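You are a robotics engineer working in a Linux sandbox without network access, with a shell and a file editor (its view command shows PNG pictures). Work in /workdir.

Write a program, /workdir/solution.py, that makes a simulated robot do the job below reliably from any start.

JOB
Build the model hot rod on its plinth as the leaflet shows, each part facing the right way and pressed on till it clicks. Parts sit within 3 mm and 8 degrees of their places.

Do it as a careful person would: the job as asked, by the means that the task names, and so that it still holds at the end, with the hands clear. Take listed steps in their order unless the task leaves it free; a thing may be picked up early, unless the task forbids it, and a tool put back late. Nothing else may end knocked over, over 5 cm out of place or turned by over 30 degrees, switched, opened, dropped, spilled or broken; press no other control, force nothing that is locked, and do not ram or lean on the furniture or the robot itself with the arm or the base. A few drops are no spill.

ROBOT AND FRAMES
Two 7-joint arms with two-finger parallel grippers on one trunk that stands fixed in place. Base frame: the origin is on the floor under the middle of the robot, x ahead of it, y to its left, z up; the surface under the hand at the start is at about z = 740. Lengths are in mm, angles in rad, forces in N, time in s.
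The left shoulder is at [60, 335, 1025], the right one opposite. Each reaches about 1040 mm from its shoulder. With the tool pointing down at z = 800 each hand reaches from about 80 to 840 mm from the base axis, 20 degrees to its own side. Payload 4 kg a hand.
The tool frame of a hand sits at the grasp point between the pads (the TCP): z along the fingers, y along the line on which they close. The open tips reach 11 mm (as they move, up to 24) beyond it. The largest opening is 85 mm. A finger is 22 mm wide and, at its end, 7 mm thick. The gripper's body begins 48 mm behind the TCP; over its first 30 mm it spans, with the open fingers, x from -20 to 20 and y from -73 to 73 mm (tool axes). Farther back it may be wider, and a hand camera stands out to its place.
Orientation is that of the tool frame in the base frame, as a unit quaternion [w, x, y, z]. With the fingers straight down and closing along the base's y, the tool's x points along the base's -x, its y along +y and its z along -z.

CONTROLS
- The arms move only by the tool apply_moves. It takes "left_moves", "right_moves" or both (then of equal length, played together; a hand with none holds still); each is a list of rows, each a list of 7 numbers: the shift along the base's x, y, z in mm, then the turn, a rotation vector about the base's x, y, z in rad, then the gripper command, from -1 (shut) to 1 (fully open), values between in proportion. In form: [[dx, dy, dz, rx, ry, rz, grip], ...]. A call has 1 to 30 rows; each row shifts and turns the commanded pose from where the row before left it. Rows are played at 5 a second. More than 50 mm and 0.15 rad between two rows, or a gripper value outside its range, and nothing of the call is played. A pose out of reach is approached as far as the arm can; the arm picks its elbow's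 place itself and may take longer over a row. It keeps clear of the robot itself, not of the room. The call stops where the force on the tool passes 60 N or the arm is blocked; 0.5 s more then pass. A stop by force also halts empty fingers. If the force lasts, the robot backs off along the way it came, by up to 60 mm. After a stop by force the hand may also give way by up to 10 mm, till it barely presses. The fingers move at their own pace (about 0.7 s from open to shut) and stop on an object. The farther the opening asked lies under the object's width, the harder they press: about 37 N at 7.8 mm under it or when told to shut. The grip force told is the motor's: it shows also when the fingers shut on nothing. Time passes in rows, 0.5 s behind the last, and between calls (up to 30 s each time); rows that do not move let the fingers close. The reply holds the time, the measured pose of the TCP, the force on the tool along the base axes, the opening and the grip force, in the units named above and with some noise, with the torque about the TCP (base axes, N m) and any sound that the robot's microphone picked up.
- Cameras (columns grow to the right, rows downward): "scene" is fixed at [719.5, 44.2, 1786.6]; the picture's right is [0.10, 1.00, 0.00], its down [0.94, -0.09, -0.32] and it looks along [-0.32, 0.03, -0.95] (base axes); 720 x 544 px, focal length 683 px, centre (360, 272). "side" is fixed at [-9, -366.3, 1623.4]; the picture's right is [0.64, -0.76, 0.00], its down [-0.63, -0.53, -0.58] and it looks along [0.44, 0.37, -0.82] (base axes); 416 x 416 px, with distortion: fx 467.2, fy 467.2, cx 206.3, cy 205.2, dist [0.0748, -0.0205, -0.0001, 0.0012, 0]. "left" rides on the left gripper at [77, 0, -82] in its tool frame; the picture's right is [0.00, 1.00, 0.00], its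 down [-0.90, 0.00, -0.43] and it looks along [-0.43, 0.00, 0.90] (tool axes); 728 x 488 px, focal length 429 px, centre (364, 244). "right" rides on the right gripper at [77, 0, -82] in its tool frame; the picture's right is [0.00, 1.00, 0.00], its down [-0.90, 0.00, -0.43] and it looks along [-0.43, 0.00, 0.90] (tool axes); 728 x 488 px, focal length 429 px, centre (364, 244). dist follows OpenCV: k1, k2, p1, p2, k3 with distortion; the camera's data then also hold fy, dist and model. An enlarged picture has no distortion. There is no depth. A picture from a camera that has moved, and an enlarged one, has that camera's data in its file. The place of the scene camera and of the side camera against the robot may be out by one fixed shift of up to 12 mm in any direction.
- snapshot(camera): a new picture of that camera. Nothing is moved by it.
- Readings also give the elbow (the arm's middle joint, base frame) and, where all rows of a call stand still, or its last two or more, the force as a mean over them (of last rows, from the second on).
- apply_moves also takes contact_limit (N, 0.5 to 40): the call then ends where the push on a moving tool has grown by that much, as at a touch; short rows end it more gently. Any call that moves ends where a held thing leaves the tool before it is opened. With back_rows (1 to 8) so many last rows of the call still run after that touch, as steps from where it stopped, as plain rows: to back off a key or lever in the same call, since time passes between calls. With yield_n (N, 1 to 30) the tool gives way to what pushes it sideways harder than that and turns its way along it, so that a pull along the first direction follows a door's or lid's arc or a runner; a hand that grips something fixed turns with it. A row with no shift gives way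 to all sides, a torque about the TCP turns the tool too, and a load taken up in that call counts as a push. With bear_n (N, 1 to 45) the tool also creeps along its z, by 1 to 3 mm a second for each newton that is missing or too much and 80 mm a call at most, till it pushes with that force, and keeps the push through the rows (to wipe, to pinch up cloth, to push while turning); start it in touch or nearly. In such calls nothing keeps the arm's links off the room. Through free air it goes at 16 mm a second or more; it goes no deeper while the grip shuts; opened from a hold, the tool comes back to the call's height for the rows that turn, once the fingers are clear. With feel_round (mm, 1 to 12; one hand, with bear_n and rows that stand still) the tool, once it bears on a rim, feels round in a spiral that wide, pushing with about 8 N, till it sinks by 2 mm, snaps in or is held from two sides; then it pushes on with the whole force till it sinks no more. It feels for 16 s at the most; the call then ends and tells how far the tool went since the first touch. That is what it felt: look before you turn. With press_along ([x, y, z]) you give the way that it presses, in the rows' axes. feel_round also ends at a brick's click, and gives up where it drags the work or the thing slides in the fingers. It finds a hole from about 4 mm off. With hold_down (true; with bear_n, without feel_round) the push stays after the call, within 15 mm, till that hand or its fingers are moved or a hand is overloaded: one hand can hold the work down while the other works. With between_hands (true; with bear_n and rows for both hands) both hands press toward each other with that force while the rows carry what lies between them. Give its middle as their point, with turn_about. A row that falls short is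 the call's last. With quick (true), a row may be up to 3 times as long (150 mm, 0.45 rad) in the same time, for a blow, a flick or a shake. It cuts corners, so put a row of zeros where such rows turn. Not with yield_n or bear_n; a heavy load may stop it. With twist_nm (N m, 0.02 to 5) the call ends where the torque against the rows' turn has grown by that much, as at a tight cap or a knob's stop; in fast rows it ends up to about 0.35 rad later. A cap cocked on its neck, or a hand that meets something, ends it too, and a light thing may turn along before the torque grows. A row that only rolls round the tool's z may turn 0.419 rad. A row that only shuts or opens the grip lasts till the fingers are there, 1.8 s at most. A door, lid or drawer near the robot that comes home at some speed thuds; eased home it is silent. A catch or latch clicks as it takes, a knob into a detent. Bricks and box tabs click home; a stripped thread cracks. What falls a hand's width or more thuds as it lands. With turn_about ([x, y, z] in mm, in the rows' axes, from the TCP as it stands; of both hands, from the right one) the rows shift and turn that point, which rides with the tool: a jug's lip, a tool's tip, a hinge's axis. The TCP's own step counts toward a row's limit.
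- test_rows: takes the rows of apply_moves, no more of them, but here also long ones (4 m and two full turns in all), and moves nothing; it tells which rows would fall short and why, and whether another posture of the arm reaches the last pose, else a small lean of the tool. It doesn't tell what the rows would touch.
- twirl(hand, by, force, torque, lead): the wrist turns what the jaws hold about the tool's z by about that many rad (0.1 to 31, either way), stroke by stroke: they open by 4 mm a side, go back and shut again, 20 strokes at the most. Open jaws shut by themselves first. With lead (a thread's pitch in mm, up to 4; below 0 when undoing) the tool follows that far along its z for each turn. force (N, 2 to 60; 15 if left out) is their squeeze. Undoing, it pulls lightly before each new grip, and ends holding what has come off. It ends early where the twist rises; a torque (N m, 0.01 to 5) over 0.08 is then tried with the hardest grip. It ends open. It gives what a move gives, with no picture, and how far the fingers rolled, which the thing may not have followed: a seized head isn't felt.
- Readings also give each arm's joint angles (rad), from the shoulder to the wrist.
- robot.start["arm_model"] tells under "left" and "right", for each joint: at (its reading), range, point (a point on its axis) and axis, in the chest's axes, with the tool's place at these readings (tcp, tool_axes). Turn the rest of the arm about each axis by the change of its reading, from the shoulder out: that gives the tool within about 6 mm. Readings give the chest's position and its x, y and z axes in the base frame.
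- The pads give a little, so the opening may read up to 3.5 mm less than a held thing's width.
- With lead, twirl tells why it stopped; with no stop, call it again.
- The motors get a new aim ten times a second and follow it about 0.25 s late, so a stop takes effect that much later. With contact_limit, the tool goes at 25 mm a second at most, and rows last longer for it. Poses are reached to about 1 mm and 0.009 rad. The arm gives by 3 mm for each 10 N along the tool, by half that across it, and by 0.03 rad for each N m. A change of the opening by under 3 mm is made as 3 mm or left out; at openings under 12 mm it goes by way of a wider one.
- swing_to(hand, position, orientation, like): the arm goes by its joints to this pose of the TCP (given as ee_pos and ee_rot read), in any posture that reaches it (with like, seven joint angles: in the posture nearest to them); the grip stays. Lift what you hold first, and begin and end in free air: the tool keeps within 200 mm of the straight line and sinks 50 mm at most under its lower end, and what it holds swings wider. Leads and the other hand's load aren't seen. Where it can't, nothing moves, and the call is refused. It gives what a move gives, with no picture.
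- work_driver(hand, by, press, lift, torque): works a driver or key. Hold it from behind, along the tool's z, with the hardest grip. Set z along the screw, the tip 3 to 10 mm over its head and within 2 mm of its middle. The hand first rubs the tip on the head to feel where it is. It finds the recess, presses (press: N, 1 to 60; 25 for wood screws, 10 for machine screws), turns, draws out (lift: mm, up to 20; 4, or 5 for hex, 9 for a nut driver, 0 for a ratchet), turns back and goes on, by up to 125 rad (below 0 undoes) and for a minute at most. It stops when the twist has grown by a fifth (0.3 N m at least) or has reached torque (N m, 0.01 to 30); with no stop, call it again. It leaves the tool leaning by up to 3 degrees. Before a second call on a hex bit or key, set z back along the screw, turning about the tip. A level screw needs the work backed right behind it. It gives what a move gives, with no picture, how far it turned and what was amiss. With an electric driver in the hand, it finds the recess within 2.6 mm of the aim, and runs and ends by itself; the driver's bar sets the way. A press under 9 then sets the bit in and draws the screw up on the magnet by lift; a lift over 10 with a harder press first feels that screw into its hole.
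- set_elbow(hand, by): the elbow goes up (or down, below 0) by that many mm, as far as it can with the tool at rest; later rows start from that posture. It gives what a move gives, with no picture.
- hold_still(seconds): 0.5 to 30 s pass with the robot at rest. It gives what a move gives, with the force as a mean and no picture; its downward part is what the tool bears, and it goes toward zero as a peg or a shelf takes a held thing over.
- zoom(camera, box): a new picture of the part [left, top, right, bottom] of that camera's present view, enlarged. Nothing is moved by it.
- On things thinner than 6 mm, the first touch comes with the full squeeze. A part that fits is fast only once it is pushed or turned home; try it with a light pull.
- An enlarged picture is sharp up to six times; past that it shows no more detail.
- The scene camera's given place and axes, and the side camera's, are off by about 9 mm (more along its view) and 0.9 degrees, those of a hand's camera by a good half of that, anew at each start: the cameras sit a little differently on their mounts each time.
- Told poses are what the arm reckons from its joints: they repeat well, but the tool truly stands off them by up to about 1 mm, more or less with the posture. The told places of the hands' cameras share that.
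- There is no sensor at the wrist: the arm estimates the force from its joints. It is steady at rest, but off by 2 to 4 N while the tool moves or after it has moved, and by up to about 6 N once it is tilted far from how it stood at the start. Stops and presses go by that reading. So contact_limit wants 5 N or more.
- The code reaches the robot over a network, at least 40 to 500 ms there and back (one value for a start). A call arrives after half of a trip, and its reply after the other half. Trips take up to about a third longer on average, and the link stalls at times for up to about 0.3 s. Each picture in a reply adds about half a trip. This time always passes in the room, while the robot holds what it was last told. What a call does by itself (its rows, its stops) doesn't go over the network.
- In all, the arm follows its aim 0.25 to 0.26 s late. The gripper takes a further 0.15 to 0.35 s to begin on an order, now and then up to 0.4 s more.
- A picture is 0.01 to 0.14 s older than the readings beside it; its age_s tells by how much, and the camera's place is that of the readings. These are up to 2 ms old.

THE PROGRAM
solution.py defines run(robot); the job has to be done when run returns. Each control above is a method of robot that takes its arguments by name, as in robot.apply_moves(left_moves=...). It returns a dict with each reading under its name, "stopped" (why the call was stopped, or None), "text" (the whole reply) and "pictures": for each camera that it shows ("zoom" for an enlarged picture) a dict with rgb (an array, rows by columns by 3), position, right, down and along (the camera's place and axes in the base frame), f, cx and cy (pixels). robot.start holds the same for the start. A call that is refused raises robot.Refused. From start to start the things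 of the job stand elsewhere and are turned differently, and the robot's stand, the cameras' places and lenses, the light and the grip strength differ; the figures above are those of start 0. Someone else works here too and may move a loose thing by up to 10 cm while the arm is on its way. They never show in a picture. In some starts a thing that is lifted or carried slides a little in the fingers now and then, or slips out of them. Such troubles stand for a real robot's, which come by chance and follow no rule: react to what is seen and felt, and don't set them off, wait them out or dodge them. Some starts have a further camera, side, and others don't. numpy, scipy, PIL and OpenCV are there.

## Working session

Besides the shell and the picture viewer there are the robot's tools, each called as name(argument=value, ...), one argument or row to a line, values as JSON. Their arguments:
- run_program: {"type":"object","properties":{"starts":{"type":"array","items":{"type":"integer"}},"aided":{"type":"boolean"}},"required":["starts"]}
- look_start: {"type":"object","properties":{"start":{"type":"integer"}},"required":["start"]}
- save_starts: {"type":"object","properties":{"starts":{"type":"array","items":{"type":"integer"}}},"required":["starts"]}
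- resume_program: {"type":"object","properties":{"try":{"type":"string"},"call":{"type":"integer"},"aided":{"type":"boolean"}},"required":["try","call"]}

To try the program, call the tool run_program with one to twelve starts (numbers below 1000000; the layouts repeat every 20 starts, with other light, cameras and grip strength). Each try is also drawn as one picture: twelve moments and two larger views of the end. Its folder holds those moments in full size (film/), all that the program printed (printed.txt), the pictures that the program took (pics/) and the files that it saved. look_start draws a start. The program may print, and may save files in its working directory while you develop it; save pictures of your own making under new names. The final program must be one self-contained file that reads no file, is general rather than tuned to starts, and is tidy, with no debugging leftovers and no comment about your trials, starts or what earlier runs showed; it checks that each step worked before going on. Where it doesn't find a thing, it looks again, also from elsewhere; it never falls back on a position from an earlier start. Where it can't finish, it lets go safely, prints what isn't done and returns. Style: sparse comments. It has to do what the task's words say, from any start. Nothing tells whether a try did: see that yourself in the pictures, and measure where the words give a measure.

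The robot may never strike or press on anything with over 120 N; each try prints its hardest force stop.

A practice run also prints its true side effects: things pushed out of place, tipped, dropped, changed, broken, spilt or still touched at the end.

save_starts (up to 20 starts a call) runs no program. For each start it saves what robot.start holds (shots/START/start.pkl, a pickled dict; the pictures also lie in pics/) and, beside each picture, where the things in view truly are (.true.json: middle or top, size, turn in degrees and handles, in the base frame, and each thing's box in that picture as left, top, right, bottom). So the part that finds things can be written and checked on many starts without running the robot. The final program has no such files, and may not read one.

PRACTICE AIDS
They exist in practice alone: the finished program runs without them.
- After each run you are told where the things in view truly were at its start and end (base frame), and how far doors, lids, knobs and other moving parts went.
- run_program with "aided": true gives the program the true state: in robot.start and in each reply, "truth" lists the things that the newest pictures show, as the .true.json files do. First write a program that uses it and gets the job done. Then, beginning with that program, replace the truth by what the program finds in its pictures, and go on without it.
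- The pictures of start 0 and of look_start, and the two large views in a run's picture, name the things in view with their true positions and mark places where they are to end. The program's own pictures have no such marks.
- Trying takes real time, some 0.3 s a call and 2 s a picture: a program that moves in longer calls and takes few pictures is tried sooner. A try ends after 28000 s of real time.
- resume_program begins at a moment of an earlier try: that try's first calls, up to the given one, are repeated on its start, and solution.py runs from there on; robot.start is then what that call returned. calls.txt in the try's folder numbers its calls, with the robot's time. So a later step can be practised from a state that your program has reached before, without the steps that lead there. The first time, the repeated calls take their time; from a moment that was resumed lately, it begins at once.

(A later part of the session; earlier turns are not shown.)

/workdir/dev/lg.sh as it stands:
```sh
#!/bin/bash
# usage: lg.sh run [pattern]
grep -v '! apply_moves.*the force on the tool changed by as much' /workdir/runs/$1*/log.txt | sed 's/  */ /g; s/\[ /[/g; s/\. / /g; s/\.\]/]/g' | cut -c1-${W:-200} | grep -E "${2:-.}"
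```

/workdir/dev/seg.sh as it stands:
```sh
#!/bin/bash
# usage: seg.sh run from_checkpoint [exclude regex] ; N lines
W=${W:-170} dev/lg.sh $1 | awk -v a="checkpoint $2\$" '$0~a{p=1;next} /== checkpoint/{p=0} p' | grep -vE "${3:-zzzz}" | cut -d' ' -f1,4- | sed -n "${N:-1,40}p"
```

```bash
cd /workdir && ls runs | tail -12; N=1,70 W=150 dev/seg.sh 052_start443 m3
```

```text
050_start439
050_start440
050_start441
051_start442
051_start443
051_start444
051_start451
051_start455
051_start460
051_start467
052_start443
052_start463
292 v51 plan wide wheel right 3.56 up [1 0 0] tilt 0.07 w 49.70 room 12.00 None
300 v53 examine wide wheel 0.94 (0.95 0.10) (480 475 410 406 406)
300 v53 plan wide wheel right 3.51 up [1 0 -0] tilt 0.25 w 49.70 room 12.00 None
305 v53 grip 48.70 49.70 43.50 [-2 -0.1 0.8]
307 v53 carry 2 [-147 -250 126] [-10 -78 152]
311 v54 hold [0.52 0.91 0.91 0.91 0.93] 1 [0.28 -0.58 0.2 ] [0.01 0.24 -0.01]
312 v55 car 0.56 (0.56) [0.82 0.71 0.14] [-0.04 -0.06 0.07]
312 v55 press plan 7.79 1.15 31.52 0
318 v55 fed -0.94 [0.05 -0.17 -0.94] [0.1 0.4 2.8]
320 v56 hold [0.88 0.9 0.9 0.9 0.91] 0 [0 0 0] [0 0 0]
321 v57 car 0.55 (0.55) [0.02 0.01 -0.04] [0.01 -0 0.01]
326 v58 hold [0.67 0.9 0.9 0.89 0.95] 1 [-0.19 -0.29 -0.16] [0 0.15 0.15]
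327 v59 car 0.47 (0.47 0.45 0.42) [0.27 -0.19 -0.2 ] [-0 -0.01 -0.05]
330 v59 off [0 0] [0 0 0] [-0.43 -0.45 -0.48] [-1.4 -0.5 -1 ] tilt 0.43
332 v59 fed 0.73 [-0.72 -0.2 -0.19] [-2.4 0.4 -1.5]
338 v59 press [3.7 5.7 9.3 12.9 14.2 2.6] [-3.9 -3.2 -1.2] 48.70
341 v60 hold [0.68 0.91 0.91 0.91 0.96] 1 [-0.2 0.44 -0.22] [0.01 -0.02 0.03]
342 v61 car 0.43 (0.21 0.36 0.43) [2 7.1 0 ] [0 0 3.1]
342 v61 on peg? [-0.23 -0.35 0.75] 2.65
350 v62 car 0.59 (0.59) [-0.27 0.34 0.13] [0.04 -0.01 0.12]
352 v63 sits wide wheel False 0.96 [-0.1 -0 1.7][-0 0 -0]
354 v63 press plan -2 0.17 0.00 0
357 v63 press plan 5.61 4.13 31.46 0
363 v63 fed -0.53 [1.1 -0.14 -0.53] [-1.3 1.3 3.9]
369 v63 fed 1.16 [-1.21 0.55 0.22] [-7.4 -2.1 2.4]
372 v63 ! apply_moves None snap
372 v63 press [11.1 13.3 17.1] [-17 -3.8 7 ] 0.00
380 v64 car 0.57 (0.57) [0.23 -0.12 -0.04] [-0.06 0.01 -0.05]
382 v65 sits wide wheel True 0.94 [0.2 -0 0.1][0 0 -0]
382 v65 MOUNTED wide wheel True True [606.1 -44.6]
```

```bash
cd /workdir && wc -l src/*.py && cat dev/lg.sh && cat dev/final.py
```

```text
   307 src/a_geometry.py
    36 src/b_kit.py
   115 src/b_parts.py
   219 src/c_vision.py
    52 src/c_zcolour.py
    51 src/d_gripper.py
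    63 src/e_arm.py
   322 src/f_hand.py
   127 src/g_layout.py
   230 src/g_search.py
   223 src/h_grasps.py
    92 src/h_kcell.py
   180 src/i_survey.py
   193 src/j_plan.py
   160 src/k_work.py
   207 src/l_mount.py
   112 src/m_run.py
  2689 total
#!/bin/bash
# usage: lg.sh run [pattern]
grep -v '! apply_moves.*the force on the tool changed by as much' /workdir/runs/$1*/log.txt | sed 's/  */ /g; s/\[ /[/g; s/\. / /g; s/\.\]/]/g' | cut -c1-${W:-200} | grep -E "${2:-.}"
import ast,glob,re,collections
s=''.join(open(f).read() for f in sorted(glob.glob('/workdir/src/*.py')))
lines=s.split('\n'); drop=set()
for n in ast.walk(ast.parse(s)):
    if isinstance(n,ast.Expr) and isinstance(n.value,ast.Call) and getattr(n.value.func,'id','')=='note': drop|=set(range(n.lineno-1,n.end_lineno))
s='\n'.join(l for i,l in enumerate(lines) if i not in drop)
s=re.sub(r'\n{4,}','\n\n\n',s).rstrip('\n')+'\n'
open('/workdir/final.py','w').write(s)
t=ast.parse(s)
loads=collections.Counter([n.id for n in ast.walk(t) if isinstance(n,ast.Name) and isinstance(n.ctx,ast.Load)]+[n.attr for n in ast.walk(t) if isinstance(n,ast.Attribute) and isinstance(n.ctx,ast.Load)])
for n in ast.walk(t):
    names=[]
    if isinstance(n,(ast.FunctionDef,ast.ClassDef)): names=[n.name]
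    elif isinstance(n,(ast.Import,ast.ImportFrom)): names=[a.asname or a.name for a in n.names]
    elif isinstance(n,ast.Attribute) and isinstance(n.ctx,ast.Store): names=[n.attr]
    elif isinstance(n,ast.Name) and isinstance(n.ctx,ast.Store) and n.id.isupper(): names=[n.id]
    for x in names:
        if not loads[x] and x not in('run','__init__'): print('unused',x,n.lineno)
for f in ast.walk(t):
    if isinstance(f,ast.FunctionDef):
        ld={n.id for n in ast.walk(f) if isinstance(n,ast.Name) and isinstance(n.ctx,ast.Load)}
        st={n.id for n in ast.walk(f) if isinstance(n,ast.Name) and isinstance(n.ctx,ast.Store)}|{a.arg for a in f.args.args}|{h.name for h in ast.walk(f) if isinstance(h,ast.ExceptHandler) and h.name}
        if st-ld-{'_','self'}: print('unused in',f.name,st-ld-{'_','self'})
print(len(s.split('\n')),'lines; longest',max(map(len,s.split('\n'))), 'note' in s, sum(len(l)>125 for l in s.split('\n')))
```

```bash
cd /workdir && ls runs/051_start443 && sed -n '335,375p' runs/051_start443/calls.txt | cut -c1-260; cat runs/051_start443/printed.txt | tail -20
```

```text
calls.txt
film
film.png
pics
printed.txt
solution.py
335 596.4 s zoom
336 596.8 s snapshot
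337 599.1 s apply_moves
338 600.5 s apply_moves
339 601.3 s apply_moves
340 602.6 s apply_moves
341 604.2 s apply_moves
342 605.0 s apply_moves
343 606.1 s hold_still
344 606.1 s snapshot
345 607.3 s hold_still
346 607.4 s zoom
347 609.7 s swing_to
348 611.7 s swing_to
349 614.7 s apply_moves
350 615.8 s swing_to
351 618.1 s apply_moves
352 620.9 s swing_to
353 623.7 s swing_to
354 625.8 s apply_moves
355 626.6 s apply_moves
356 629.2 s apply_moves
357 631.3 s apply_moves
358 635.1 s apply_moves
359 635.8 s apply_moves
360 641.0 s apply_moves
361 642.2 s apply_moves
362 643.4 s apply_moves
363 644.5 s apply_moves
364 645.7 s apply_moves
365 647.1 s apply_moves
366 648.6 s apply_moves
367 649.4 s apply_moves
368 651.0 s apply_moves
369 652.4 s apply_moves
370 653.1 s apply_moves
371 654.2 s hold_still
372 654.3 s snapshot
373 655.5 s hold_still
374 655.6 s zoom
375 657.6 s swing_to
Trying the windscreen again, because the fingers have no room to put the windscreen on.
Trying the windscreen again, because the windscreen has turned in the grip.
The hot rod is built.
```

```bash
cd /workdir && cat src/l_mount.py
```

```text
# ---------------------------------------------------------------- putting the parts on

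AIMS = 1.6 * np.array([(0, 0), (-1, 0), (1, 0), (0, 1), (0, -1), (-2, 0), (2, 0)])


def seat_pose(cell, hand, place, out=0.0):
    """The tool's pose at which the held part stands so far out from its place."""
    return cell.plinth @ place @ pose(out * Z) @ hand.held.kind.lean @ inverse(hand.hold)


def sight(cell, hand):
    """Takes the hold and the car's pose afresh from where the hand is; tells whether the car is there."""
    return refit_car(cell, [view.behind(hand.load) for view in (check_hold(cell, hand), hand.look(settle=False))])


def bring_over(cell, hand, place):
    """Carries the held part over its place; gives the postures that the arm will need from there."""
    kind = hand.held.kind
    hand.other.park()
    for _ in range(4):
        seat = seat_pose(cell, hand, place)
        high, low, strain = hand.access(seat[None], (kind.depth + ENTRY) * (cell.plinth @ place)[:3, 2])
        if not np.isfinite(strain[0]):
            raise NoWay(f'the place of the {kind.name} is out of reach')
        hand.travel(high[0])
        if not sight(cell, hand):
            search_for_car(cell, hand)
        elif np.less(gap(seat, seat_pose(cell, hand, place)), (5, 0.1)).all():
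            return np.linspace(high[0], low[0], 3)
    raise Trouble('the car does not stay in its place')


def is_on_peg(cell, hand, place):
    """Whether the held part is seen to be well down its peg or axle."""
    try:
        seen = sight(cell, hand)
    except Unclear:
        return False
    off = inverse(cell.plinth @ place) @ hand.T @ hand.hold
    note('on peg?', off[:3, 3], np.degrees(np.arccos(off[2, 2])))
    return seen and np.hypot(*off[:2, 3]) < 2.2 and off[2, 3] < 4 and off[2, 2] > np.cos(0.17)


def wiggle(hand, way, advance):
    """Goes along the way in a small spiral, so that the socket finds the peg."""
    t, u = np.linspace(0, 1, 31)[:, None], across(way)
    circles = np.cos(6 * np.pi * t) * u + np.sin(6 * np.pi * t) * np.cross(way, u)
    path = advance * t * way + 2.1 * np.minimum(0.35 + t, 12 * np.minimum(t, 1 - t)).clip(0, 1) * circles
    hand.play([hand.rows(step)[0] for step in np.diff(path, axis=0)])


def engage(cell, hand, place, aim, stops):
    """Slides the held part onto its peg or axle and presses it as far as the grip allows; tells whether it is on.

    stops gathers how far short of its place the part has stuck."""
    kind = hand.held.kind
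    seat, way = seat_pose(cell, hand, place), -(cell.plinth @ place)[:3, 2]
    if tightest(seat, hand.width, cell.things(), SNUG)[0] < 0.3:
        raise Trouble(f'the fingers have no room to put the {kind.name} on')
    sideways = frame(way, seat[:3, 1])[:, :2]
    seat = shifted(seat, sideways @ (aim + seat[:3, :3] @ hand.bias @ sideways))
    for out in (ENTRY, 5, 2):
        hand.glide(shifted(seat, -(kind.depth + out) * way), touch=10)
    note('off', aim, hand.bias, hand.T[:3, 3] - seat[:3, 3] + (kind.depth + 2) * way, hand.force, 'tilt', np.degrees(tilt_of(seat)))
    unloaded, clicks, hand.trust = hand.force, cell.clicks, 0.0
    for advance, entered in ((5.0, 2.9), (0.0, 3.5)):
        wiggle(hand, way, advance)
        stops.append(hand.feed(seat, way, unloaded, 8))
        if stops[-1] < max(entered, kind.depth - 4, min(max(stops), kind.depth + 1) - 2.3) or cell.clicks > clicks:
            break
    else:
        note('MISSED', kind.name)
        return False
    press(cell, hand, way, unloaded, 30)
    if cell.clicks <= clicks and not is_on_peg(cell, hand, place):
        return False
    hand.bias = np.clip(hand.bias + 0.6 * sideways @ aim @ seat[:3, :3], -1.5, 1.5)  # the next part is aimed likewise
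    return True


def press(cell, hand, way, unloaded, most):
    """Pushes harder step by step till there is a click or the push grows no more, then eases off."""
    pushes, wanted = [], min(cell.clicks + 1, len(cell.built))
    while len(pushes) < 14 and cell.clicks < wanted:
        hand.shift(2.2 * way, step=0.75)
        pushes.append((unloaded - hand.force) @ way)
        if pushes[-1] > most or (len(pushes) > 3 and pushes[-1] - pushes[-3] < 1.5):
            break
    note('press', np.array(pushes), hand.force, hand.opening)
    hand.shift(-max((unloaded - hand.force) @ way - 4, 0) / STIFFNESS * way, step=2.0)


def touch(hand, tool, way, slack=5.0):
    """Sets the shut fingers lightly against the car; gives the force that the hand read before."""
    hand.glide(shifted(tool, -(slack + 7) * way), touch=10)
    hand.move(shifted(tool, -(slack + 3) * way))
    unloaded = hand.force
    if hand.feed(tool, way, unloaded, 5) > 6:
        raise Trouble(f'something is in the way of the {hand.name} hand')
    return unloaded


def hold_down(cell, worker, tool, postures):
    helper, plinth = worker.other, cell.plinth
    tool, postures = plan_hold_down(cell, worker, tool, postures)
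    helper.set_opening(0)
    helper.travel(postures[0])
    touch(helper, tool, -Z)
    if worker.held and not (sight(cell, worker) and gap(plinth, cell.plinth)[0] < 6):
        raise Trouble('the car has been moved')
    helper.play(helper.rows(np.zeros(3), count=8), bear_n=38, press_along=[0, 0, -1], hold_down=True)
    if helper.force[2] < 20:
        raise Trouble('the chassis is not held down')


def nearer_first(cell, y):
    return sorted(cell.hands.values(), key=lambda hand: -hand.side * y)


def hands_for(cell, part, place):
    """Both hands, first the one on the part's side (for a wheel, its axle's), unless that has long tried in vain."""
    point = apply(cell.plinth @ place, 200 * Z) if part.kind.round else part.centre
    return sorted(nearer_first(cell, point[1] - cell.plinth[1, 3] / 2), key=lambda hand: hand.effort // 12)


def press_home(cell, hand, kind, place):
    """Presses a part that sits on its peg with the shut fingers: their tips, or for a wheel their sides."""
    crown, way = apply(cell.plinth @ place, kind.crown), -(cell.plinth @ place)[:3, 2]
    if kind.round:
        beside = crown - 11 * way + (tip_reach(0) - 7) * Z
        options = [(2 * side, pose(beside, frame(-Z, side * np.cross(way, Z)))) for side in (1, -1)]
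    else:
        options = [(8 * lean ** 2 + abs(y) / 2, T) for y in (0, 3, -3)
                   for T, lean in fingertip_poses(cell, crown + y * cell.plinth[:3, 1], (0.2, 0.4))]
    hand.other.park()
    tool, postures = plan_press(hand, options, way, cell.things())
    hand.set_opening(0)
    hand.travel(postures[0])
    if kind.round:
        hold_down(cell, hand, tool, postures)
    press(cell, hand, way, touch(hand, tool, way, kind.depth), 36)
    hand.withdraw()
    hand.other.withdraw()


def mount(cell, hand, place):
    kind, hand.effort = hand.held.kind, hand.effort + 3
    postures, entry = bring_over(cell, hand, place), kind.depth + ENTRY
    if kind.round:
        hold_down(cell, hand, seat_pose(cell, hand, place), postures)
    hand.glide(hand.above([seat_pose(cell, hand, place, entry)])[0])
    hand.glide(seat_pose(cell, hand, place, entry), touch=10)
    hold, stops = hand.hold, []
    for aim in AIMS:
        if not sight(cell, hand):
            raise Trouble('the car is not to be made out')
        if not kind.same(hand.hold, hold, 8, 0.22):
            raise Trouble(f'the {kind.name} has turned in the grip')
        if engage(cell, hand, place, aim, stops):
            hand.held.mountings += 1
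            roomy = tightest(seat_pose(cell, hand, place), hand.width, cell.things())[0] > 0.5
            let_go(hand, cell.plinth @ place, spare=SPARE - 1 if roomy else SNUG)
            hand.other.withdraw()
            return
        out = (inverse(cell.plinth @ place) @ hand.T @ hand.hold)[2, 3]
        hand.shift(max(entry + 2 - out, 8) * (cell.plinth @ place)[:3, 2], step=4.0)
    raise Trouble(f'the {kind.name} does not go onto its peg')


def sits(cell, hand, part, place):
    """Whether this hand's camera shows the part in its place, or all but pressed into it."""
    kind = part.kind
    if not refit_car(cell, [hand.look().behind([(kind.shape, part.T)])]):
        search_for_car(cell, hand)
    part.T = cell.plinth @ place
    views = [hand.look(part.centre, kind.shape.radius + 15).behind(cell.fixtures())]
    T = fit(views, kind.shape, part.T, (3, 1.5, 0.8), springs(2, 0.1))
    note('sits', kind.name, cell.has_clicked, judge(views, kind.shape, T)[1], inverse(part.T) @ T, show=(views, kind.shape, T))
    return judge(views, kind.shape, T)[1] > 0.3 and kind.same(T, part.T, 2.5, 0.09)


def secure(cell, hand, part, place):
    """Sees to it that the part has clicked on, and that none has popped out again."""
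    kind = part.kind
    near = sorted(LEAFLET[:len(cell.built) - 1], key=lambda step: gap(step[1], place)[0])[:7] * ('pop' in cell.sounds)
    own, in_place, pressed = [(kind, place)] * 2, sits(cell, hand, part, place), False
    for suspect in near + own if cell.sounds[-1:] == ['snap'] else own + near:
        if cell.has_clicked:
            break
        if not (in_place or (look_closely(cell, hand, part) and rides_peg(cell, part, place))):
            raise Trouble(f'the {kind.name} is not on its peg')
        part.presses += 1
        for hand in hands_for(cell, Part(suspect[0], cell.plinth @ suspect[1]), suspect[1]):
            with suppress(NoWay):
                press_home(cell, hand, *suspect)
                in_place, pressed = sits(cell, hand, part, place), True
                break
    note('MOUNTED', kind.name, cell.has_clicked, in_place, cell.plinth[:2, 3])
    if not cell.has_clicked:
        # two clicks at once sound like one, so a part that stays put under pressing or pulling counts as on
        in_place = in_place or (look_closely(cell, hand, part) and kind.same(part.T, cell.plinth @ place, 2.5, 0.09))
        well_pressed = pressed and part.presses > 3 and (part.mountings > 1 or kind.round or 'snap' in cell.sounds)
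        if not (in_place and (well_pressed or part.tugs > 1)):
            raise Trouble(f'the {kind.name} has not clicked on')
    cell.add_to_car(part, place)
```

```bash
cd /workdir && cat > solution.py <<'E'
def run(robot):
    print(robot.start['text'])
E
wc -l runs/051_start443/calls.txt; sed -n '296,335p' runs/051_start443/calls.txt | tr '\n' ';'
```

```text
1296 runs/051_start443/calls.txt
296 535.0 s zoom;297 538.2 s apply_moves;298 540.5 s apply_moves;299 541.2 s apply_moves;300 542.9 s apply_moves;301 545.0 s apply_moves;302 545.8 s apply_moves;303 546.8 s apply_moves;304 548.9 s swing_to;305 550.1 s swing_to;306 551.1 s hold_still;307 551.2 s zoom;308 551.7 s snapshot;309 554.4 s apply_moves;310 557.2 s swing_to;311 559.9 s swing_to;312 562.0 s apply_moves;313 562.8 s apply_moves;314 565.4 s apply_moves;315 566.5 s hold_still;316 566.5 s zoom;317 567.0 s snapshot;318 569.6 s apply_moves;319 571.1 s apply_moves;320 574.9 s apply_moves;321 575.9 s hold_still;322 576.0 s zoom;323 576.5 s snapshot;324 577.7 s apply_moves;325 578.4 s apply_moves;326 579.2 s apply_moves;327 585.8 s apply_moves;328 589.7 s apply_moves;329 590.9 s apply_moves;330 592.1 s apply_moves;331 593.3 s apply_moves;332 594.5 s apply_moves;333 595.2 s apply_moves;334 596.3 s hold_still;335 596.4 s zoom;
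```

resume_program(
  try="051_start443",
  call=368,
)

```text
start 443: the program ran to its end; ended at 651 s after 0 calls; force stops 0; side effects: rod chassis is still touched; picture: runs/053_start443/film.png
truly, at the start (base frame, mm): chassis plinth middle [599.0, -43.0, 767.0], turned -88.0 degrees; narrow wheel middle [446.0, 280.0, 768.0], turned -88.0 degrees; narrow wheel middle [449.0, 190.0, 768.0], turned -88.0 degrees; wide wheel middle [460.0, -202.0, 773.0], turned -95.0 degrees; wide wheel middle [451.0, -292.0, 773.0], turned -95.0 degrees; engine block middle [598.0, 165.0, 766.0], turned -172.0 degrees; ribbed blower middle [514.0, 282.0, 754.0], turned -89.0 degrees; air scoop middle [524.0, 351.0, 757.0], turned 162.0 degrees; radiator middle [660.0, 250.0, 754.0], turned 59.0 degrees; headlamp bar middle [736.0, 160.0, 750.0], turned -15.0 degrees; exhaust stack middle [610.0, 319.0, 755.0], turned -144.0 degrees; exhaust stack middle [693.0, 315.0, 765.0], turned -90.0 degrees; car body middle [580.0, -255.0, 766.0], turned -90.0 degrees; bucket seat middle [630.0, -434.0, 759.0], turned -77.0 degrees; bucket seat middle [526.0, -370.0, 756.0], turned 64.0 degrees; steering column middle [519.0, -434.0, 755.0], turned -165.0 degrees
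truly, at the end (base frame, mm): chassis plinth middle [605.0, -45.0, 767.0], turned -86.0 degrees; narrow wheel middle [556.0, 40.0, 777.0], turned -86.0 degrees; narrow wheel middle [640.0, 46.0, 777.0], turned -86.0 degrees; wide wheel middle [567.0, -124.0, 782.0], turned -86.0 degrees; wide wheel middle [655.0, -117.0, 782.0], turned -86.0 degrees; engine block middle [598.0, 165.0, 766.0], turned -172.0 degrees; ribbed blower middle [514.0, 282.0, 754.0], turned -89.0 degrees; air scoop middle [524.0, 351.0, 757.0], turned 162.0 degrees; radiator middle [660.0, 250.0, 754.0], turned 59.0 degrees; headlamp bar middle [736.0, 160.0, 750.0], turned -15.0 degrees; exhaust stack middle [610.0, 319.0, 755.0], turned -144.0 degrees; exhaust stack middle [693.0, 315.0, 765.0], turned -90.0 degrees; car body middle [580.0, -255.0, 766.0], turned -90.0 degrees; bucket seat middle [630.0, -434.0, 759.0], turned -77.0 degrees; bucket seat middle [526.0, -370.0, 756.0], turned 64.0 degrees; steering column middle [519.0, -434.0, 755.0], turned -165.0 degrees
time_s: 651.0
left_ee_pos: [623.6, -55.5, 814.3]
left_ee_rot: [0.206, 0.961, 0.038, -0.181]
left_ft_force: [1.3, -0.6, 13.6]
left_ft_torque: [-0.31, -0.24, 0.17]
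left_grip_width: 0.0
left_grip_force: 34.5
left_joint angles: [0.293, 1.332, -0.421, 0.443, -0.129, 1.538, -0.494]
left_elbow: [451.9, 218.0, 1127.1]
right_ee_pos: [546.8, -124.6, 859.7]
right_ee_rot: [0.0, -0.04, 0.999, 0.0]
right_ft_force: [-0.5, -0.4, 0.8]
right_ft_torque: [-0.13, -0.06, -0.02]
right_grip_width: 0.0
right_grip_force: 32.4
right_joint angles: [0.22, 0.723, -0.302, 1.47, 0.239, 0.986, 2.639]
right_elbow: [330.9, -274.9, 1342.0]
left joints allow a turn about the tool's z of: [3.665, -2.618]
chest position: [-0.2, -0.1, 1024.8]
chest axes: [[1.0, 0.0, 0.0001], [0.0, 1.0, 0.0], [-0.0001, 0.0, 1.0]]
```

resume_program(
  try="051_start443",
  call=360,
)

```text
start 443: the program ran to its end; ended at 641 s after 0 calls; force stops 0; side effects: rod chassis is still touched; rod rear near is still touched; picture: runs/054_start443/film.png
truly, at the start (base frame, mm): chassis plinth middle [599.0, -43.0, 767.0], turned -88.0 degrees; narrow wheel middle [446.0, 280.0, 768.0], turned -88.0 degrees; narrow wheel middle [449.0, 190.0, 768.0], turned -88.0 degrees; wide wheel middle [460.0, -202.0, 773.0], turned -95.0 degrees; wide wheel middle [451.0, -292.0, 773.0], turned -95.0 degrees; engine block middle [598.0, 165.0, 766.0], turned -172.0 degrees; ribbed blower middle [514.0, 282.0, 754.0], turned -89.0 degrees; air scoop middle [524.0, 351.0, 757.0], turned 162.0 degrees; radiator middle [660.0, 250.0, 754.0], turned 59.0 degrees; headlamp bar middle [736.0, 160.0, 750.0], turned -15.0 degrees; exhaust stack middle [610.0, 319.0, 755.0], turned -144.0 degrees; exhaust stack middle [693.0, 315.0, 765.0], turned -90.0 degrees; car body middle [580.0, -255.0, 766.0], turned -90.0 degrees; bucket seat middle [630.0, -434.0, 759.0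], turned -77.0 degrees; bucket seat middle [526.0, -370.0, 756.0], turned 64.0 degrees; steering column middle [519.0, -434.0, 755.0], turned -165.0 degrees
truly, at the end (base frame, mm): chassis plinth middle [605.0, -45.0, 767.0], turned -86.0 degrees; narrow wheel middle [556.0, 40.0, 777.0], turned -86.0 degrees; narrow wheel middle [640.0, 46.0, 777.0], turned -86.0 degrees; wide wheel middle [566.0, -124.0, 782.0], turned -86.0 degrees; wide wheel middle [655.0, -117.0, 782.0], turned -86.0 degrees; engine block middle [598.0, 165.0, 766.0], turned -172.0 degrees; ribbed blower middle [514.0, 282.0, 754.0], turned -89.0 degrees; air scoop middle [524.0, 351.0, 757.0], turned 162.0 degrees; radiator middle [660.0, 250.0, 754.0], turned 59.0 degrees; headlamp bar middle [736.0, 160.0, 750.0], turned -15.0 degrees; exhaust stack middle [610.0, 319.0, 755.0], turned -144.0 degrees; exhaust stack middle [693.0, 315.0, 765.0], turned -90.0 degrees; car body middle [580.0, -255.0, 766.0], turned -90.0 degrees; bucket seat middle [630.0, -434.0, 759.0], turned -77.0 degrees; bucket seat middle [526.0, -370.0, 756.0], turned 64.0 degrees; steering column middle [519.0, -434.0, 755.0], turned -165.0 degrees
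time_s: 641.0
left_ee_pos: [623.2, -55.8, 814.1]
left_ee_rot: [0.209, 0.96, 0.033, -0.183]
left_ft_force: [-5.9, 6.7, 38.2]
left_still pressing with: 38
left_ft_torque: [-0.26, 0.31, 0.05]
left_grip_width: 0.0
left_grip_force: 34.5
left_joint angles: [0.295, 1.347, -0.428, 0.414, -0.127, 1.559, -0.487]
left_elbow: [453.9, 217.0, 1120.1]
right_ee_pos: [543.3, -125.7, 800.4]
right_ee_rot: [-0.002, -0.041, 0.999, -0.001]
right_ft_force: [-4.1, 0.7, 1.1]
right_ft_torque: [-0.3, 0.19, 0.02]
right_grip_width: 0.0
right_grip_force: 33.9
right_joint angles: [0.225, 0.81, -0.293, 1.527, 0.279, 0.853, 2.606]
right_elbow: [356.9, -267.9, 1316.0]
right joints allow a turn about the tool's z of: [6.283, -1.047]
chest position: [-0.9, 0.2, 1024.8]
chest axes: [[1.0, 0.0, 0.001], [0.0, 1.0, -0.0002], [-0.001, 0.0002, 1.0]]
```

```bash
cd /workdir; grep -n "def plan_hold_down" -A32 src/j_plan.py; grep -n "def play" -A45 src/f_hand.py
```

```text
183:def plan_hold_down(cell, worker, tool, postures):
184-    """How the other hand can press the chassis down beside the axle, clear of the worker in these postures."""
185-    centres, radii = worker.spheres(postures)
186-    work, local, options = apply(inverse(cell.plinth), tool[:3, 3]), hand_spheres(0), []
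187-    for x, y, z in HOLD_DOWN_SPOTS:
188-        for T, lean in fingertip_poses(cell, apply(cell.plinth, (x, -np.sign(work[1]) * y, z)), (0.3, 0.55, 0.8)):
189-            apart = np.linalg.norm(apply(T, local[:, :3])[:, None, None] - centres, axis=3)
190-            apart -= radii + local[:, 3, None, None]
191-            if apart.min() > 10:
192-                options.append((((x - work[0]) / 30) ** 2 + 3 * lean ** 2 + 10 / min(apart.min(), 30), T))
193-    return plan_press(worker.other, options, -Z, cell.things(), cell.fixtures()[2:], postures)
228:    def play(self, rows, **options):
229-        while True:
230-            reply = self.cell.call('apply_moves', **{self.name + '_moves': rows[:30]}, **options)
231-            rows = rows[30:]
232-            if reply['stopped'] or not rows:
233-                return reply
234-
235-    def move(self, T, step=30.0, **options):
236-        """Goes to a tool pose in a straight line."""
237-        now = self.T
238-        twist = turn_vector(T[:3, :3] @ now[:3, :3].T)
239-        return self.play(self.rows(T[:3, 3] - now[:3, 3], twist, step), **options)
240-
241-    def glide(self, T, touch=None):
242-        """A straight move that has to arrive; with touch it gives up at that much contact."""
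243-        reply = self.move(T, **({'contact_limit': touch} if touch else {}))
244-        if reply['stopped'] or gap(self.T, T)[0] > 4:
245-            raise Trouble(f'the {self.name} hand did not get through: {reply["stopped"] or "out of reach"}')
246-
247-    def shift(self, by, step=30.0, **options):
248-        return self.play(self.rows(np.asarray(by, float), step=step), **options)
249-
250-    def feed(self, goal, way, unloaded, force):
251-        """Moves along a way toward a pose till the push reaches a force; gives how far short of it the hand stays."""
252-        if (short := (goal[:3, 3] - self.T[:3, 3]) @ way) > 5:
253-            self.shift((short + 1) * way, step=1.0, contact_limit=6)
254-        for _ in range(25):
255-            short = (goal[:3, 3] - self.T[:3, 3]) @ way
256-            if short < 1.2 or (unloaded - self.force) @ way > force:
257-                break
258-            self.shift(1.8 * way, step=0.9)
259-        note('fed', short, self.T[:3, 3] - goal[:3, 3], self.force)
260-        return short
261-
262-    def withdraw(self):
263-        """Rises into free air; an empty hand first takes its weight off and backs out along its fingers."""
264-        if self.force[2] > 15:
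265-            self.shift(self.force[2] / STIFFNESS * Z, step=5.0)
266-        if not self.held and self.above([self.T])[0, 2, 3] > self.T[2, 3] + 15:
267-            self.move(self.T @ pose(-40 * Z), step=10.0)
268-        self.move(self.above([self.T])[0])
269-
270-    def set_opening(self, opening):
271-        self.command = float(np.clip(opening, 0, 85))
272-        return self.play(self.rows(np.zeros(3), count=3))
273-
```

```bash
cd /workdir && cp final_051.py solution.py; N=1,70 W=150 dev/seg.sh 052_start463 m3; grep -n "HOLD_DOWN_SPOTS =" -A3 src/*.py; sed -n 150,193p src/j_plan.py; grep -n "def call" -A28 src/h_kcell.py
```

```text
298 v51 plan wide wheel right 3.87 up [1 0 -0] tilt 0.10 w 49.70 room 12.00 None
306 v53 examine wide wheel 1.04 (2.13 0.10) (528 528 526 526 526)
306 v53 plan wide wheel right 3.53 up [1 0 0] tilt 0.10 w 49.70 room 12.00 None
311 v53 grip 48.80 49.70 35.10 [0.3 0.5 0.9]
313 v53 carry 2 [-142 -161 126] [-10 -21 152]
317 v54 hold [0.71 0.87 0.88 0.89 0.89] 2 [-0.02 -0.34 -0.04] [0.01 -0.29 -0.14]
318 v55 car 0.47 (0.47 0.44 0.41) [0.69 0.03 0.33] [-0.02 -0.02 0.04]
318 v55 press plan 7.91 1.16 31.52 0
324 v55 fed -1.71 [-0.21 -0.05 -1.71] [1.4 -1.1 3.7]
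326 v56 hold [0.88 0.88 0.88 0.88 0.89] 0 [0 0 0] [0 0 0]
327 v57 car 0.46 (0.46 0.43 0.40) [0.06 -0.03 0.08] [0.01 0.02 0.03]
332 v58 hold [0.83 0.91 0.91 0.91 0.93] 1 [-0.11 -0.05 -0.13] [0 0.1 -0.02]
333 v59 car 0.43 (0.43 0.40 0.37) [-0.16 -0.07 -0.07] [-0 -0.01 -0.16]
336 v59 off [0 0] [0 0 0] [-0.02 -0.14 -0.31] [-0.6 -0.5 0.5] tilt 0.61
341 v59 fed 1.22 [-1.21 -0.26 -0.1 ] [-11.2 -2.1 2.6]
348 v59 ! apply_moves None snap
348 v59 press [14.4 3.7 7.3 8.9 12.3 15.3 17.9] [-18.3 -8.2 7.4] 48.80
357 v60 car 0.47 (0.21 0.47 0.44) [2.2 6 -0.1] [0.04 -0.04 2.89]
359 v61 sits wide wheel True 0.94 [0.3 0.1 0.4][-0 0 0]
359 v61 MOUNTED wide wheel True True [606.2 -44.5]
src/b_kit.py:8:HOLD_DOWN_SPOTS = [(x, 15, DECK) for x in range(-98, 99, 14)] + [(x, y, 15.6) for x in (-125, 124) for y in (0, 30)]
src/b_kit.py-9-
src/b_kit.py-10-
src/b_kit.py-11-def chassis_shape():
        raise NoWay(f'no way to take the {part.kind.name}')
    _, part.T, *plan = min(plans, key=lambda found: found[0])
    note('plan', part.kind.name, hand.name, _, 'up', part.T[2, :3], 'tilt', np.degrees(tilt_of(plan[0])), 'w', plan[1],
         'room', tightest(plan[0], plan[1], things)[0], None if plan[2] is None else grasps.releases[plan[2]][1][2, :3])
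    return plan


def fingertip_poses(cell, point, leans):
    """Poses in which the shut fingers touch a point of the car from above, each with its lean."""
    for lean, bearing, roll in [(0, 0, roll) for roll in range(4)] + list(itertools.product(leans, range(8), range(4))):
        R = cell.plinth[:3, :3] @ turn(turn(bearing * np.pi / 4 * Z) @ X * lean) @ turn(roll * np.pi / 2 * Z) @ DOWN
        tips = box(11, 7.5, (tip_reach(0),) * 2) @ R.T
        yield pose(point - tips[tips[:, 2] < tips[:, 2].min() + 0.5].mean(0), R), lean


def plan_press(hand, options, way, things, frail=(), other_q=None):
    """The best of these (cost, tool pose) pairs for the shut hand: the pose, and the postures from free air to it."""
    options, cut_off = sorted(options, key=lambda option: option[0]), []
    for first in range(0, len(options), 80):
        costs, tools = (np.array(v) for v in zip(*options[first:first + 80]))
        high, low, strain = hand.access(tools, -20 * way, other_q)
        for k in np.argsort(costs + 0.4 * strain)[:np.isfinite(strain).sum()]:
            if any(abs(high[k] - posture).max() < 0.5 for posture in cut_off):
                continue
            if tightest(shifted(tools[k], -3 * way), 0, things, 0)[0] > 1.1 and tightest(tools[k], 0, frail)[0] > 7:
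                note('press plan', costs[k], strain[k], np.degrees(tilt_of(tools[k])), len(cut_off))
                with suppress(NoWay):
                    hand.route(high[k])
                    return tools[k], np.linspace(high[k], low[k], 3)
                cut_off.append(high[k])
    raise NoWay(f'no way for the {hand.name} hand to press on the car')


def plan_hold_down(cell, worker, tool, postures):
    """How the other hand can press the chassis down beside the axle, clear of the worker in these postures."""
    centres, radii = worker.spheres(postures)
    work, local, options = apply(inverse(cell.plinth), tool[:3, 3]), hand_spheres(0), []
    for x, y, z in HOLD_DOWN_SPOTS:
        for T, lean in fingertip_poses(cell, apply(cell.plinth, (x, -np.sign(work[1]) * y, z)), (0.3, 0.55, 0.8)):
            apart = np.linalg.norm(apply(T, local[:, :3])[:, None, None] - centres, axis=3)
            apart -= radii + local[:, 3, None, None]
            if apart.min() > 10:
                options.append((((x - work[0]) / 30) ** 2 + 3 * lean ** 2 + 10 / min(apart.min(), 30), T))
    return plan_press(worker.other, options, -Z, cell.things(), cell.fixtures()[2:], postures)
38:    def call(self, control, **arguments):
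39-        self.reading = getattr(self.robot, control)(**arguments)
40-        heard = re.findall('snap|pop', str(self.reading.get('heard')))
41-        self.clicks += heard.count('snap') - heard.count('pop')
42-        self.sounds += heard
43-        return self.reading
44-
45-    @property
46-    def has_clicked(self):
47-        """Whether the part in hand and all before it have clicked on."""
48-        return self.clicks >= len(self.built)
49-
50-    def room(self, points, clutter=CLUTTER):
51-        """Distance from the space that the things on the table may take up."""
52-        zones = [(ANY_STAND, np.eye(4)) if self.stand is None else (STAND_ZONE, self.stand)]
53-        if len(self.built) > 5:
54-            zones.append((CAR_ZONE, self.plinth))
55-        flat = points.reshape(-1, 3)
56-        apart = [flat[:, 2] - TABLE - clutter] + [zone.distance(apply(inverse(T), flat)) for zone, T in zones]
57-        return np.min(apart, 0).reshape(points.shape[:-1])
58-
59-    def loose(self, without=None):
60-        return [(part.kind.shape, part.T) for part in self.parts if part.T is not None and part is not without]
61-
62-    def fixtures(self):
63-        return [(STAND_ZONE, self.stand)] + [(shape, self.plinth @ place) for shape, place in self.built]
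64-
65-    def things(self, without=None):
66-        return self.boards + self.fixtures() + self.loose(without)
```

```bash
cd /workdir && ls runs/051_start443/pics | sed -n '1,400p' | tr '\n' ' ' | cut -c1-3000; ls runs/051_start443/film
```

```text
000_left.json 000_left.png 000_right.json 000_right.png 000_scene.json 000_scene.png 000_side.json 000_side.png 001_left.json 001_left.png 002_right.json 002_right.png 005_left.json 005_left.png 009_left.json 009_left.png 012_right.json 012_right.png 016_right.json 016_right.png 021_zoom.json 021_zoom.png 023_zoom.json 023_zoom.png 024_zoom.json 024_zoom.png 025_zoom.json 025_zoom.png 029_zoom.json 029_zoom.png 030_zoom.json 030_zoom.png 031_zoom.json 031_zoom.png 032_zoom.json 032_zoom.png 036_zoom.json 036_zoom.png 037_zoom.json 037_zoom.png 038_zoom.json 038_zoom.png 039_zoom.json 039_zoom.png 043_zoom.json 043_zoom.png 044_zoom.json 044_zoom.png 045_zoom.json 045_zoom.png 046_zoom.json 046_zoom.png 053_zoom.json 053_zoom.png 054_zoom.json 054_zoom.png 055_zoom.json 055_zoom.png 057_zoom.json 057_zoom.png 061_zoom.json 061_zoom.png 062_zoom.json 062_zoom.png 063_zoom.json 063_zoom.png 064_zoom.json 064_zoom.png 068_zoom.json 068_zoom.png 069_zoom.json 069_zoom.png 070_zoom.json 070_zoom.png 071_zoom.json 071_zoom.png 075_zoom.json 075_zoom.png 076_zoom.json 076_zoom.png 077_zoom.json 077_zoom.png 078_zoom.json 078_zoom.png 082_zoom.json 082_zoom.png 083_zoom.json 083_zoom.png 084_zoom.json 084_zoom.png 085_zoom.json 085_zoom.png 089_zoom.json 089_zoom.png 090_zoom.json 090_zoom.png 091_zoom.json 091_zoom.png 092_zoom.json 092_zoom.png 095_zoom.json 095_zoom.png 096_zoom.json 096_zoom.png 097_zoom.json 097_zoom.png 098_zoom.json 098_zoom.png 1013_right.json 1013_right.png 1015_zoom.json 1015_zoom.png 1021_zoom.json 1021_zoom.png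 1024_zoom.json 1024_zoom.png 1035_zoom.json 1035_zoom.png 1046_zoom.json 1046_zoom.png 1049_zoom.json 1049_zoom.png 105_zoom.json 105_zoom.png 1060_zoom.json 1060_zoom.png 1061_right.json 1061_right.png 1065_zoom.json 1065_zoom.png 1066_right.json 1066_right.png 106_zoom.json 106_zoom.png 107_zoom.json 107_zoom.png 1086_right.json 1086_right.png 1088_zoom.json 1088_zoom.png 108_zoom.json 108_zoom.png 1093_zoom.json 1093_zoom.png 1096_zoom.json 1096_zoom.png 1108_zoom.json 1108_zoom.png 1109_right.json 1109_right.png 1112_zoom.json 1112_zoom.png 1113_right.json 1113_right.png 1117_zoom.json 1117_zoom.png 1118_right.json 1118_right.png 1125_zoom.json 1125_zoom.png 112_zoom.json 112_zoom.png 1136_zoom.json 1136_zoom.png 1139_zoom.json 1139_zoom.png 113_zoom.json 113_zoom.png 114_zoom.json 114_zoom.png 1150_zoom.json 1150_zoom.png 1151_right.json 1151_right.png 1155_zoom.json 1155_zoom.png 1156_right.json 1156_right.png 115_zoom.json 115_zoom.png 1172_zoom.json 1172_zoom.png 1173_right.json 1173_right.png 1180_zoom.json 1180_zoom.png 118_zoom.json 118_zoom.png 1190_zoom.json 1190_zoom.png 1193_zoom.json 1193_zoom.png 119_zoom.json 119_zoom.png 1205_zoom.json 1205_zoom.png 1206_right.json 1206_right.png 120_zoom.json 120_zoom.png 1210_zoom.json 1210_zoom.png 1211_right.json 1211_right.png 121_zoom.json 121_zoom.png 1225_right.json 1225_right.png 1227_zoom.json 1227_zoom.png 1232_zoom.json 1232_zoom.png 1235_zoom.json 1235_zo
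00_0s.png
01_60s.png
02_132s.png
03_253s.png
04_352s.png
05_547s.png
06_751s.png
07_1148s.png
08_1343s.png
09_1571s.png
10_1937s.png
11_2196s.png
```

```bash
cd /workdir && python3 - <<'E'
rows=[l.split() for l in open('runs/051_start443/calls.txt') if l[0].isdigit()]
t0=0;out=[]
ab={'apply_moves':'m','swing_to':'S','hold_still':'h','snapshot':'p','zoom':'z','set_elbow':'E','test_rows':'T'}
for r in rows:
    n,t,k=int(r[0]),float(r[1]),r[3]
    if n%40==0: out.append(f'\n[{n} {t:.0f}s]')
    out.append(ab.get(k,k)+(f'{t-t0:.1f}' if k in('apply_moves',) else ''))
    t0=t
print(' '.join(out[360:]))
E
cat mk.sh; cat src/m_run.py
```

```text
S m2.1 m0.8 m2.6 m2.1 m3.8 m0.7 
[360 641s] m5.2 m1.2 m1.2 m1.1 m1.2 m1.4 m1.5 m0.8 m1.6 m1.4 m0.7 h p h z S S S S m1.0 h z m1.2 h z m4.1 m1.9 m0.7 m1.7 m1.6 m0.8 m1.3 S S h z p m1.0 m2.3 h 
[400 699s] z p m1.0 m0.7 m0.8 m6.6 m1.0 m0.9 m1.0 m1.0 m1.2 m1.1 m1.2 m1.2 m1.1 m1.8 m2.0 m1.6 m0.7 m1.6 h p h z S S m1.0 h z m1.2 h z m4.8 m2.9 m0.8 m1.7 m1.6 m0.8 m1.1 S 
[440 768s] S h z S h z m4.3 m2.6 m1.0 m2.0 m1.3 m1.0 S S S m1.5 h z m1.3 h z m4.0 m2.2 m0.8 m1.7 m1.8 m0.7 m1.2 S S h z p m1.0 m3.9 h z p m1.0 m0.8 
[480 844s] m0.7 m6.6 m1.2 m1.2 m1.1 m1.2 m1.2 m1.1 m1.2 m1.2 m1.8 m2.0 m1.5 m1.0 m0.8 h p h z S S m1.4 h z m1.2 h z m4.0 m2.3 m0.7 m1.8 m1.5 m0.8 m1.2 S S h z p m1.0 
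[520 906s] m3.7 h z p m1.0 m0.8 m0.7 m6.6 m1.0 m0.9 m1.2 m1.2 m1.1 m1.2 m1.2 m1.2 m1.2 m1.3 m0.8 m1.6 m1.3 m1.0 m0.8 h p h z S S m1.4 h z m1.2 h z m2.7 m2.6 m0.8 m1.6 m1.6 
[560 965s] m0.8 m1.8 S S S h z p m1.1 m2.9 h z p m1.0 m0.8 m0.8 m6.5 m1.2 m1.2 m1.2 m1.1 m1.2 m1.2 m1.4 m1.9 m1.4 m0.9 m0.8 h p h z S S m1.4 h z m1.4 h z 
[600 1029s] m3.3 m2.3 m0.7 m1.7 m1.8 m0.8 m1.3 S S h z p m1.1 m2.2 h z p m1.1 m0.8 m0.7 m6.6 m1.0 m0.9 m6.6 m0.8 m1.6 m1.3 m0.8 m0.8 h p h z S S m1.0 h z m2.0 h 
[640 1096s] z m4.0 m4.4 m1.0 m1.7 m1.6 m0.7 m1.4 S S h z m4.6 m2.4 m1.6 m1.3 m1.0 S S m1.4 h z m1.2 h z m3.4 m2.7 m0.8 m1.7 m1.5 m1.6 m1.3 S S h z p m1.1 m4.1 h 
[680 1173s] z p m1.1 m0.8 m0.8 m6.6 m0.9 m1.0 m1.0 m1.1 m1.2 m1.2 m1.4 m2.0 m1.3 m1.2 m0.7 h p h z S S m1.5 h z m1.3 h z m4.2 m2.5 m0.8 m1.7 m1.7 m0.8 m1.2 S h z m4.2 
[720 1245s] m2.8 m0.9 m2.0 m2.3 m1.0 S S m1.6 h z m1.2 h z m3.3 m2.5 m0.7 m1.7 m1.6 m0.8 m0.9 S S h z p m1.0 m3.8 h z p m1.1 m0.8 m0.8 m6.6 m1.1 m1.2 m1.2 m1.1 m1.2 m1.2 
[760 1319s] m1.1 m2.1 m1.3 m1.2 m0.7 h p h z S S S m1.0 h z m1.3 h z m5.5 m2.3 m0.9 m1.7 m1.6 m0.9 m1.2 S S S h z p m1.7 m4.6 h z p m1.1 m0.7 m0.8 m6.6 
[800 1385s] m0.9 m1.0 m1.2 m1.2 m1.1 m1.2 m1.2 m1.2 m1.5 m2.0 m1.6 m1.0 m0.8 h p h z S S m1.4 h z m1.2 h z m3.9 m2.6 m0.8 m1.7 m1.7 m0.8 m1.2 S S S h z S h z 
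[840 1447s] m4.2 m2.3 m1.0 m2.0 m1.6 m0.9 S S m1.5 h z m1.3 h z m3.9 m1.4 m0.8 m1.7 m1.6 m0.9 m1.0 S S S h z p m1.1 m3.3 h z p m1.1 m0.8 m0.7 m6.6 m1.0 m0.9 m1.2 m1.2 
[880 1507s] m1.2 m1.1 m1.4 m2.0 m1.6 m0.8 m0.7 h p h z S S m1.5 h z m1.3 h z m4.1 m2.7 m0.7 m1.7 m1.6 m0.9 m1.1 S S h z m4.2 m2.4 m1.4 m1.3 m1.0 S S S m1.0 h 
[920 1586s] z m1.3 h z m3.6 m1.5 m0.8 m1.8 m1.7 m0.8 m1.2 S S h z p m1.2 m3.3 h z p m1.2 m0.7 m0.8 m6.6 m0.9 m1.0 m1.2 m1.2 m1.1 m1.2 m1.2 m1.6 m2.0 m1.3 m0.8 m0.8 h p h 
[960 1642s] z S S m1.4 h z m1.2 h z m4.3 m3.0 m0.8 m1.7 m1.6 m0.8 m1.2 S S h z m4.3 m2.6 m1.0 m1.9 m1.4 m1.2 S S m1.5 h z m1.2 h z m3.3 m1.5 m0.7 m1.7 m1.8 m0.7 
[1000 1717s] m1.0 S S h z p m1.2 m3.4 h z p m2.0 m1.5 m0.8 m7.3 m1.7 m1.2 m1.2 m1.1 m1.2 m1.2 m1.2 m1.1 m1.6 m1.8 m1.6 m0.7 m0.9 h p h z S S m1.5 h z m1.3 h z 
[1040 1792s] m3.2 m2.2 m0.8 m1.7 m1.6 m0.9 m1.2 S S S h z p S h z p m1.1 m3.2 h z p h m1.0 m0.8 S S h z m4.7 m2.3 m1.0 m1.6 m1.5 m1.0 S m1.5 h z m1.2 
[1080 1853s] h z m3.5 m2.3 m0.7 m1.8 m1.5 m0.8 m1.2 S S h z p m1.3 m3.0 h z p m2.1 m0.7 m0.8 m6.6 m1.8 m1.0 m0.9 m1.0 m6.6 m1.8 m1.0 m0.9 m1.0 m1.2 h z p h m0.9 m0.8 S 
[1120 1913s] S h z m4.7 m2.0 m1.0 m1.5 m1.4 m1.0 S m1.5 h z m1.2 h z m3.0 m2.3 m0.7 m1.7 m1.8 m0.8 m1.1 S S h z p m1.2 m2.9 h z p m1.2 m0.8 m0.9 m6.6 m1.0 m0.9 m6.6 
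[1160 1975s] m0.8 m1.8 m1.6 m0.7 m0.8 h p h z S S m1.5 h z m1.2 h z m3.8 m2.7 m0.7 m1.8 m1.5 m0.8 m1.2 S S S h z m4.5 m2.6 m1.0 m1.5 m1.4 m1.2 S S S S m0.9 
[1200 2044s] h z m1.2 h z m3.9 m2.3 m0.7 m1.9 m1.8 m0.7 m1.2 S S h z p m1.2 m3.8 h z p m1.0 m0.8 m0.8 m6.6 m1.1 m1.2 m1.2 m1.1 m1.2 m1.2 m1.2 m1.5 m2.0 m1.6 m1.0 m0.8 h p 
[1240 2105s] h z S S m1.0 h z m2.0 h z m3.1 m1.0 m0.8 m1.7 m2.3 m0.8 m1.2 S S h z p S h z p m1.1 m3.8 h z p m1.2 m0.7 m0.8 m6.6 m1.0 m0.9 m6.6 m1.2 m1.1 
[1280 2177s] m1.2 m1.2 m1.2 m1.3 m2.0 m1.4 m0.8 m0.8 h p h z h m0.7 m0.8 S S
#!/bin/bash
# usage: mk.sh [extra files]
cat /workdir/src/*.py /workdir/dev/dev.py $@ > /workdir/solution.py
python3 -m py_compile /workdir/solution.py


# ---------------------------------------------------------------- the job

def take_any(cell, parts, aside=False):
    """Takes one of these parts with either hand; gives the hand and the way to let go, or None."""
    for (holder, builder), part in itertools.product(((0, 0), (1, 0), (1, 1), (0, 1)), parts):
        place = next(place for kind, place in LEAFLET[len(cell.built) - 1:] if kind is part.kind)
        hands = hands_for(cell, part, place)
        with suppress(NoWay):
            return hands[holder], take(cell, hands[holder], hands[builder], part, place, aside)
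    return None


def make_room(cell, part):
    """Puts a close neighbour of the part aside, or else draws the part itself into the open."""
    near = cKDTree(apply(part.T, part.kind.shape.spots))
    gaps = {other: near.query(apply(other.T, other.kind.shape.spots))[0].min()
            for other in cell.parts if other.T is not None and other is not part}
    if taken := take_any(cell, sorted((other for other in gaps if gaps[other] < 18), key=gaps.get), aside=True):
        return put_down(cell, *taken)
    for hand in nearer_first(cell, part.centre[1] - cell.plinth[1, 3] / 2):
        with suppress(NoWay):
            return drag_free(cell, hand, part)
    part.T = None
    raise NoWay(f'no way to take the {part.kind.name}')


def advance(cell, kind, place):
    """Brings a part of this kind one move nearer to its place; tells whether it is on."""
    for part in cell.parts:
        if part.T is None and not part.given_up:
            search_for(cell, part)
    parts = [part for part in cell.parts if part.kind is kind]
    if all(part.T is None for part in parts) and not search_for(cell, parts[0]):
        raise Lost(f'the {kind.name} is nowhere to be seen')
    parts = [part for part in parts if part.T is not None]
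    for part in parts:
        if rides_peg(cell, part, place) and (part.presses < 4 or kind.round):
            hand = hands_for(cell, part, place)[0]
            look_over(hand, part.centre, 60, 220, count=1)
            secure(cell, hand, part, place)
            return True
    taken = take_any(cell, parts)
    if not taken:
        make_room(cell, parts[0])
        return False
    hand, release = taken
    if release is not None:
        put_down(cell, hand, release)
        return False
    part = hand.held
    mount(cell, hand, place)
    secure(cell, hand, part, place)
    return True


def recover(cell):
    """Brings both hands back into free air, and puts down what they still hold."""
    cell.call('hold_still', seconds=1.0)
    for hand in sorted(cell.hands.values(), key=lambda hand: not hand.held):
        if hand.held and hand.is_empty:
            hand.held.last_seen, hand.held = hand.T[:3, 3], None
        hand.withdraw()
    for hand in cell.hands.values():
        if hand.held:
            hand.other.park()
            put_down(cell, hand)


def build(cell, kind, place):
    upset = False
    for hand in cell.hands.values():
        hand.effort = 0
    for _ in range(30):
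        try:
            if upset:
                recover(cell)
                upset = False
            if advance(cell, kind, place):
                return
        except Lost:
            raise
        except cell.mishaps as trouble:
            note('TROUBLE', trouble, '' if isinstance(trouble, (Trouble, cell.robot.Refused)) else __import__('traceback').format_exc())
            print(f'Trying the {kind.name} again, because {trouble}.')
            upset = True
    raise Trouble(f'the {kind.name} could not be put on')


def leave(cell):
    """Lets go of what is still held, and takes both hands out of the way."""
    with suppress(*cell.mishaps):
        recover(cell)
    for hand in cell.hands.values():
        with suppress(*cell.mishaps):
            if hand.held:
                hand.shift((TABLE - hand.T[2, 3]) * Z, step=5.0, contact_limit=6)
                let_go(hand, hand.T @ hand.hold)
            hand.park()


def run(robot):
    cell = Cell(robot)
    try:
        survey(cell)
        for kind, place in LEAFLET:
            build(cell, kind, place)
        print('The hot rod is built.')
    except cell.mishaps as trouble:
        print(f'Not done, because {trouble}. Still to go on:', ', '.join(part.kind.name for part in cell.parts))
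    leave(cell)
```

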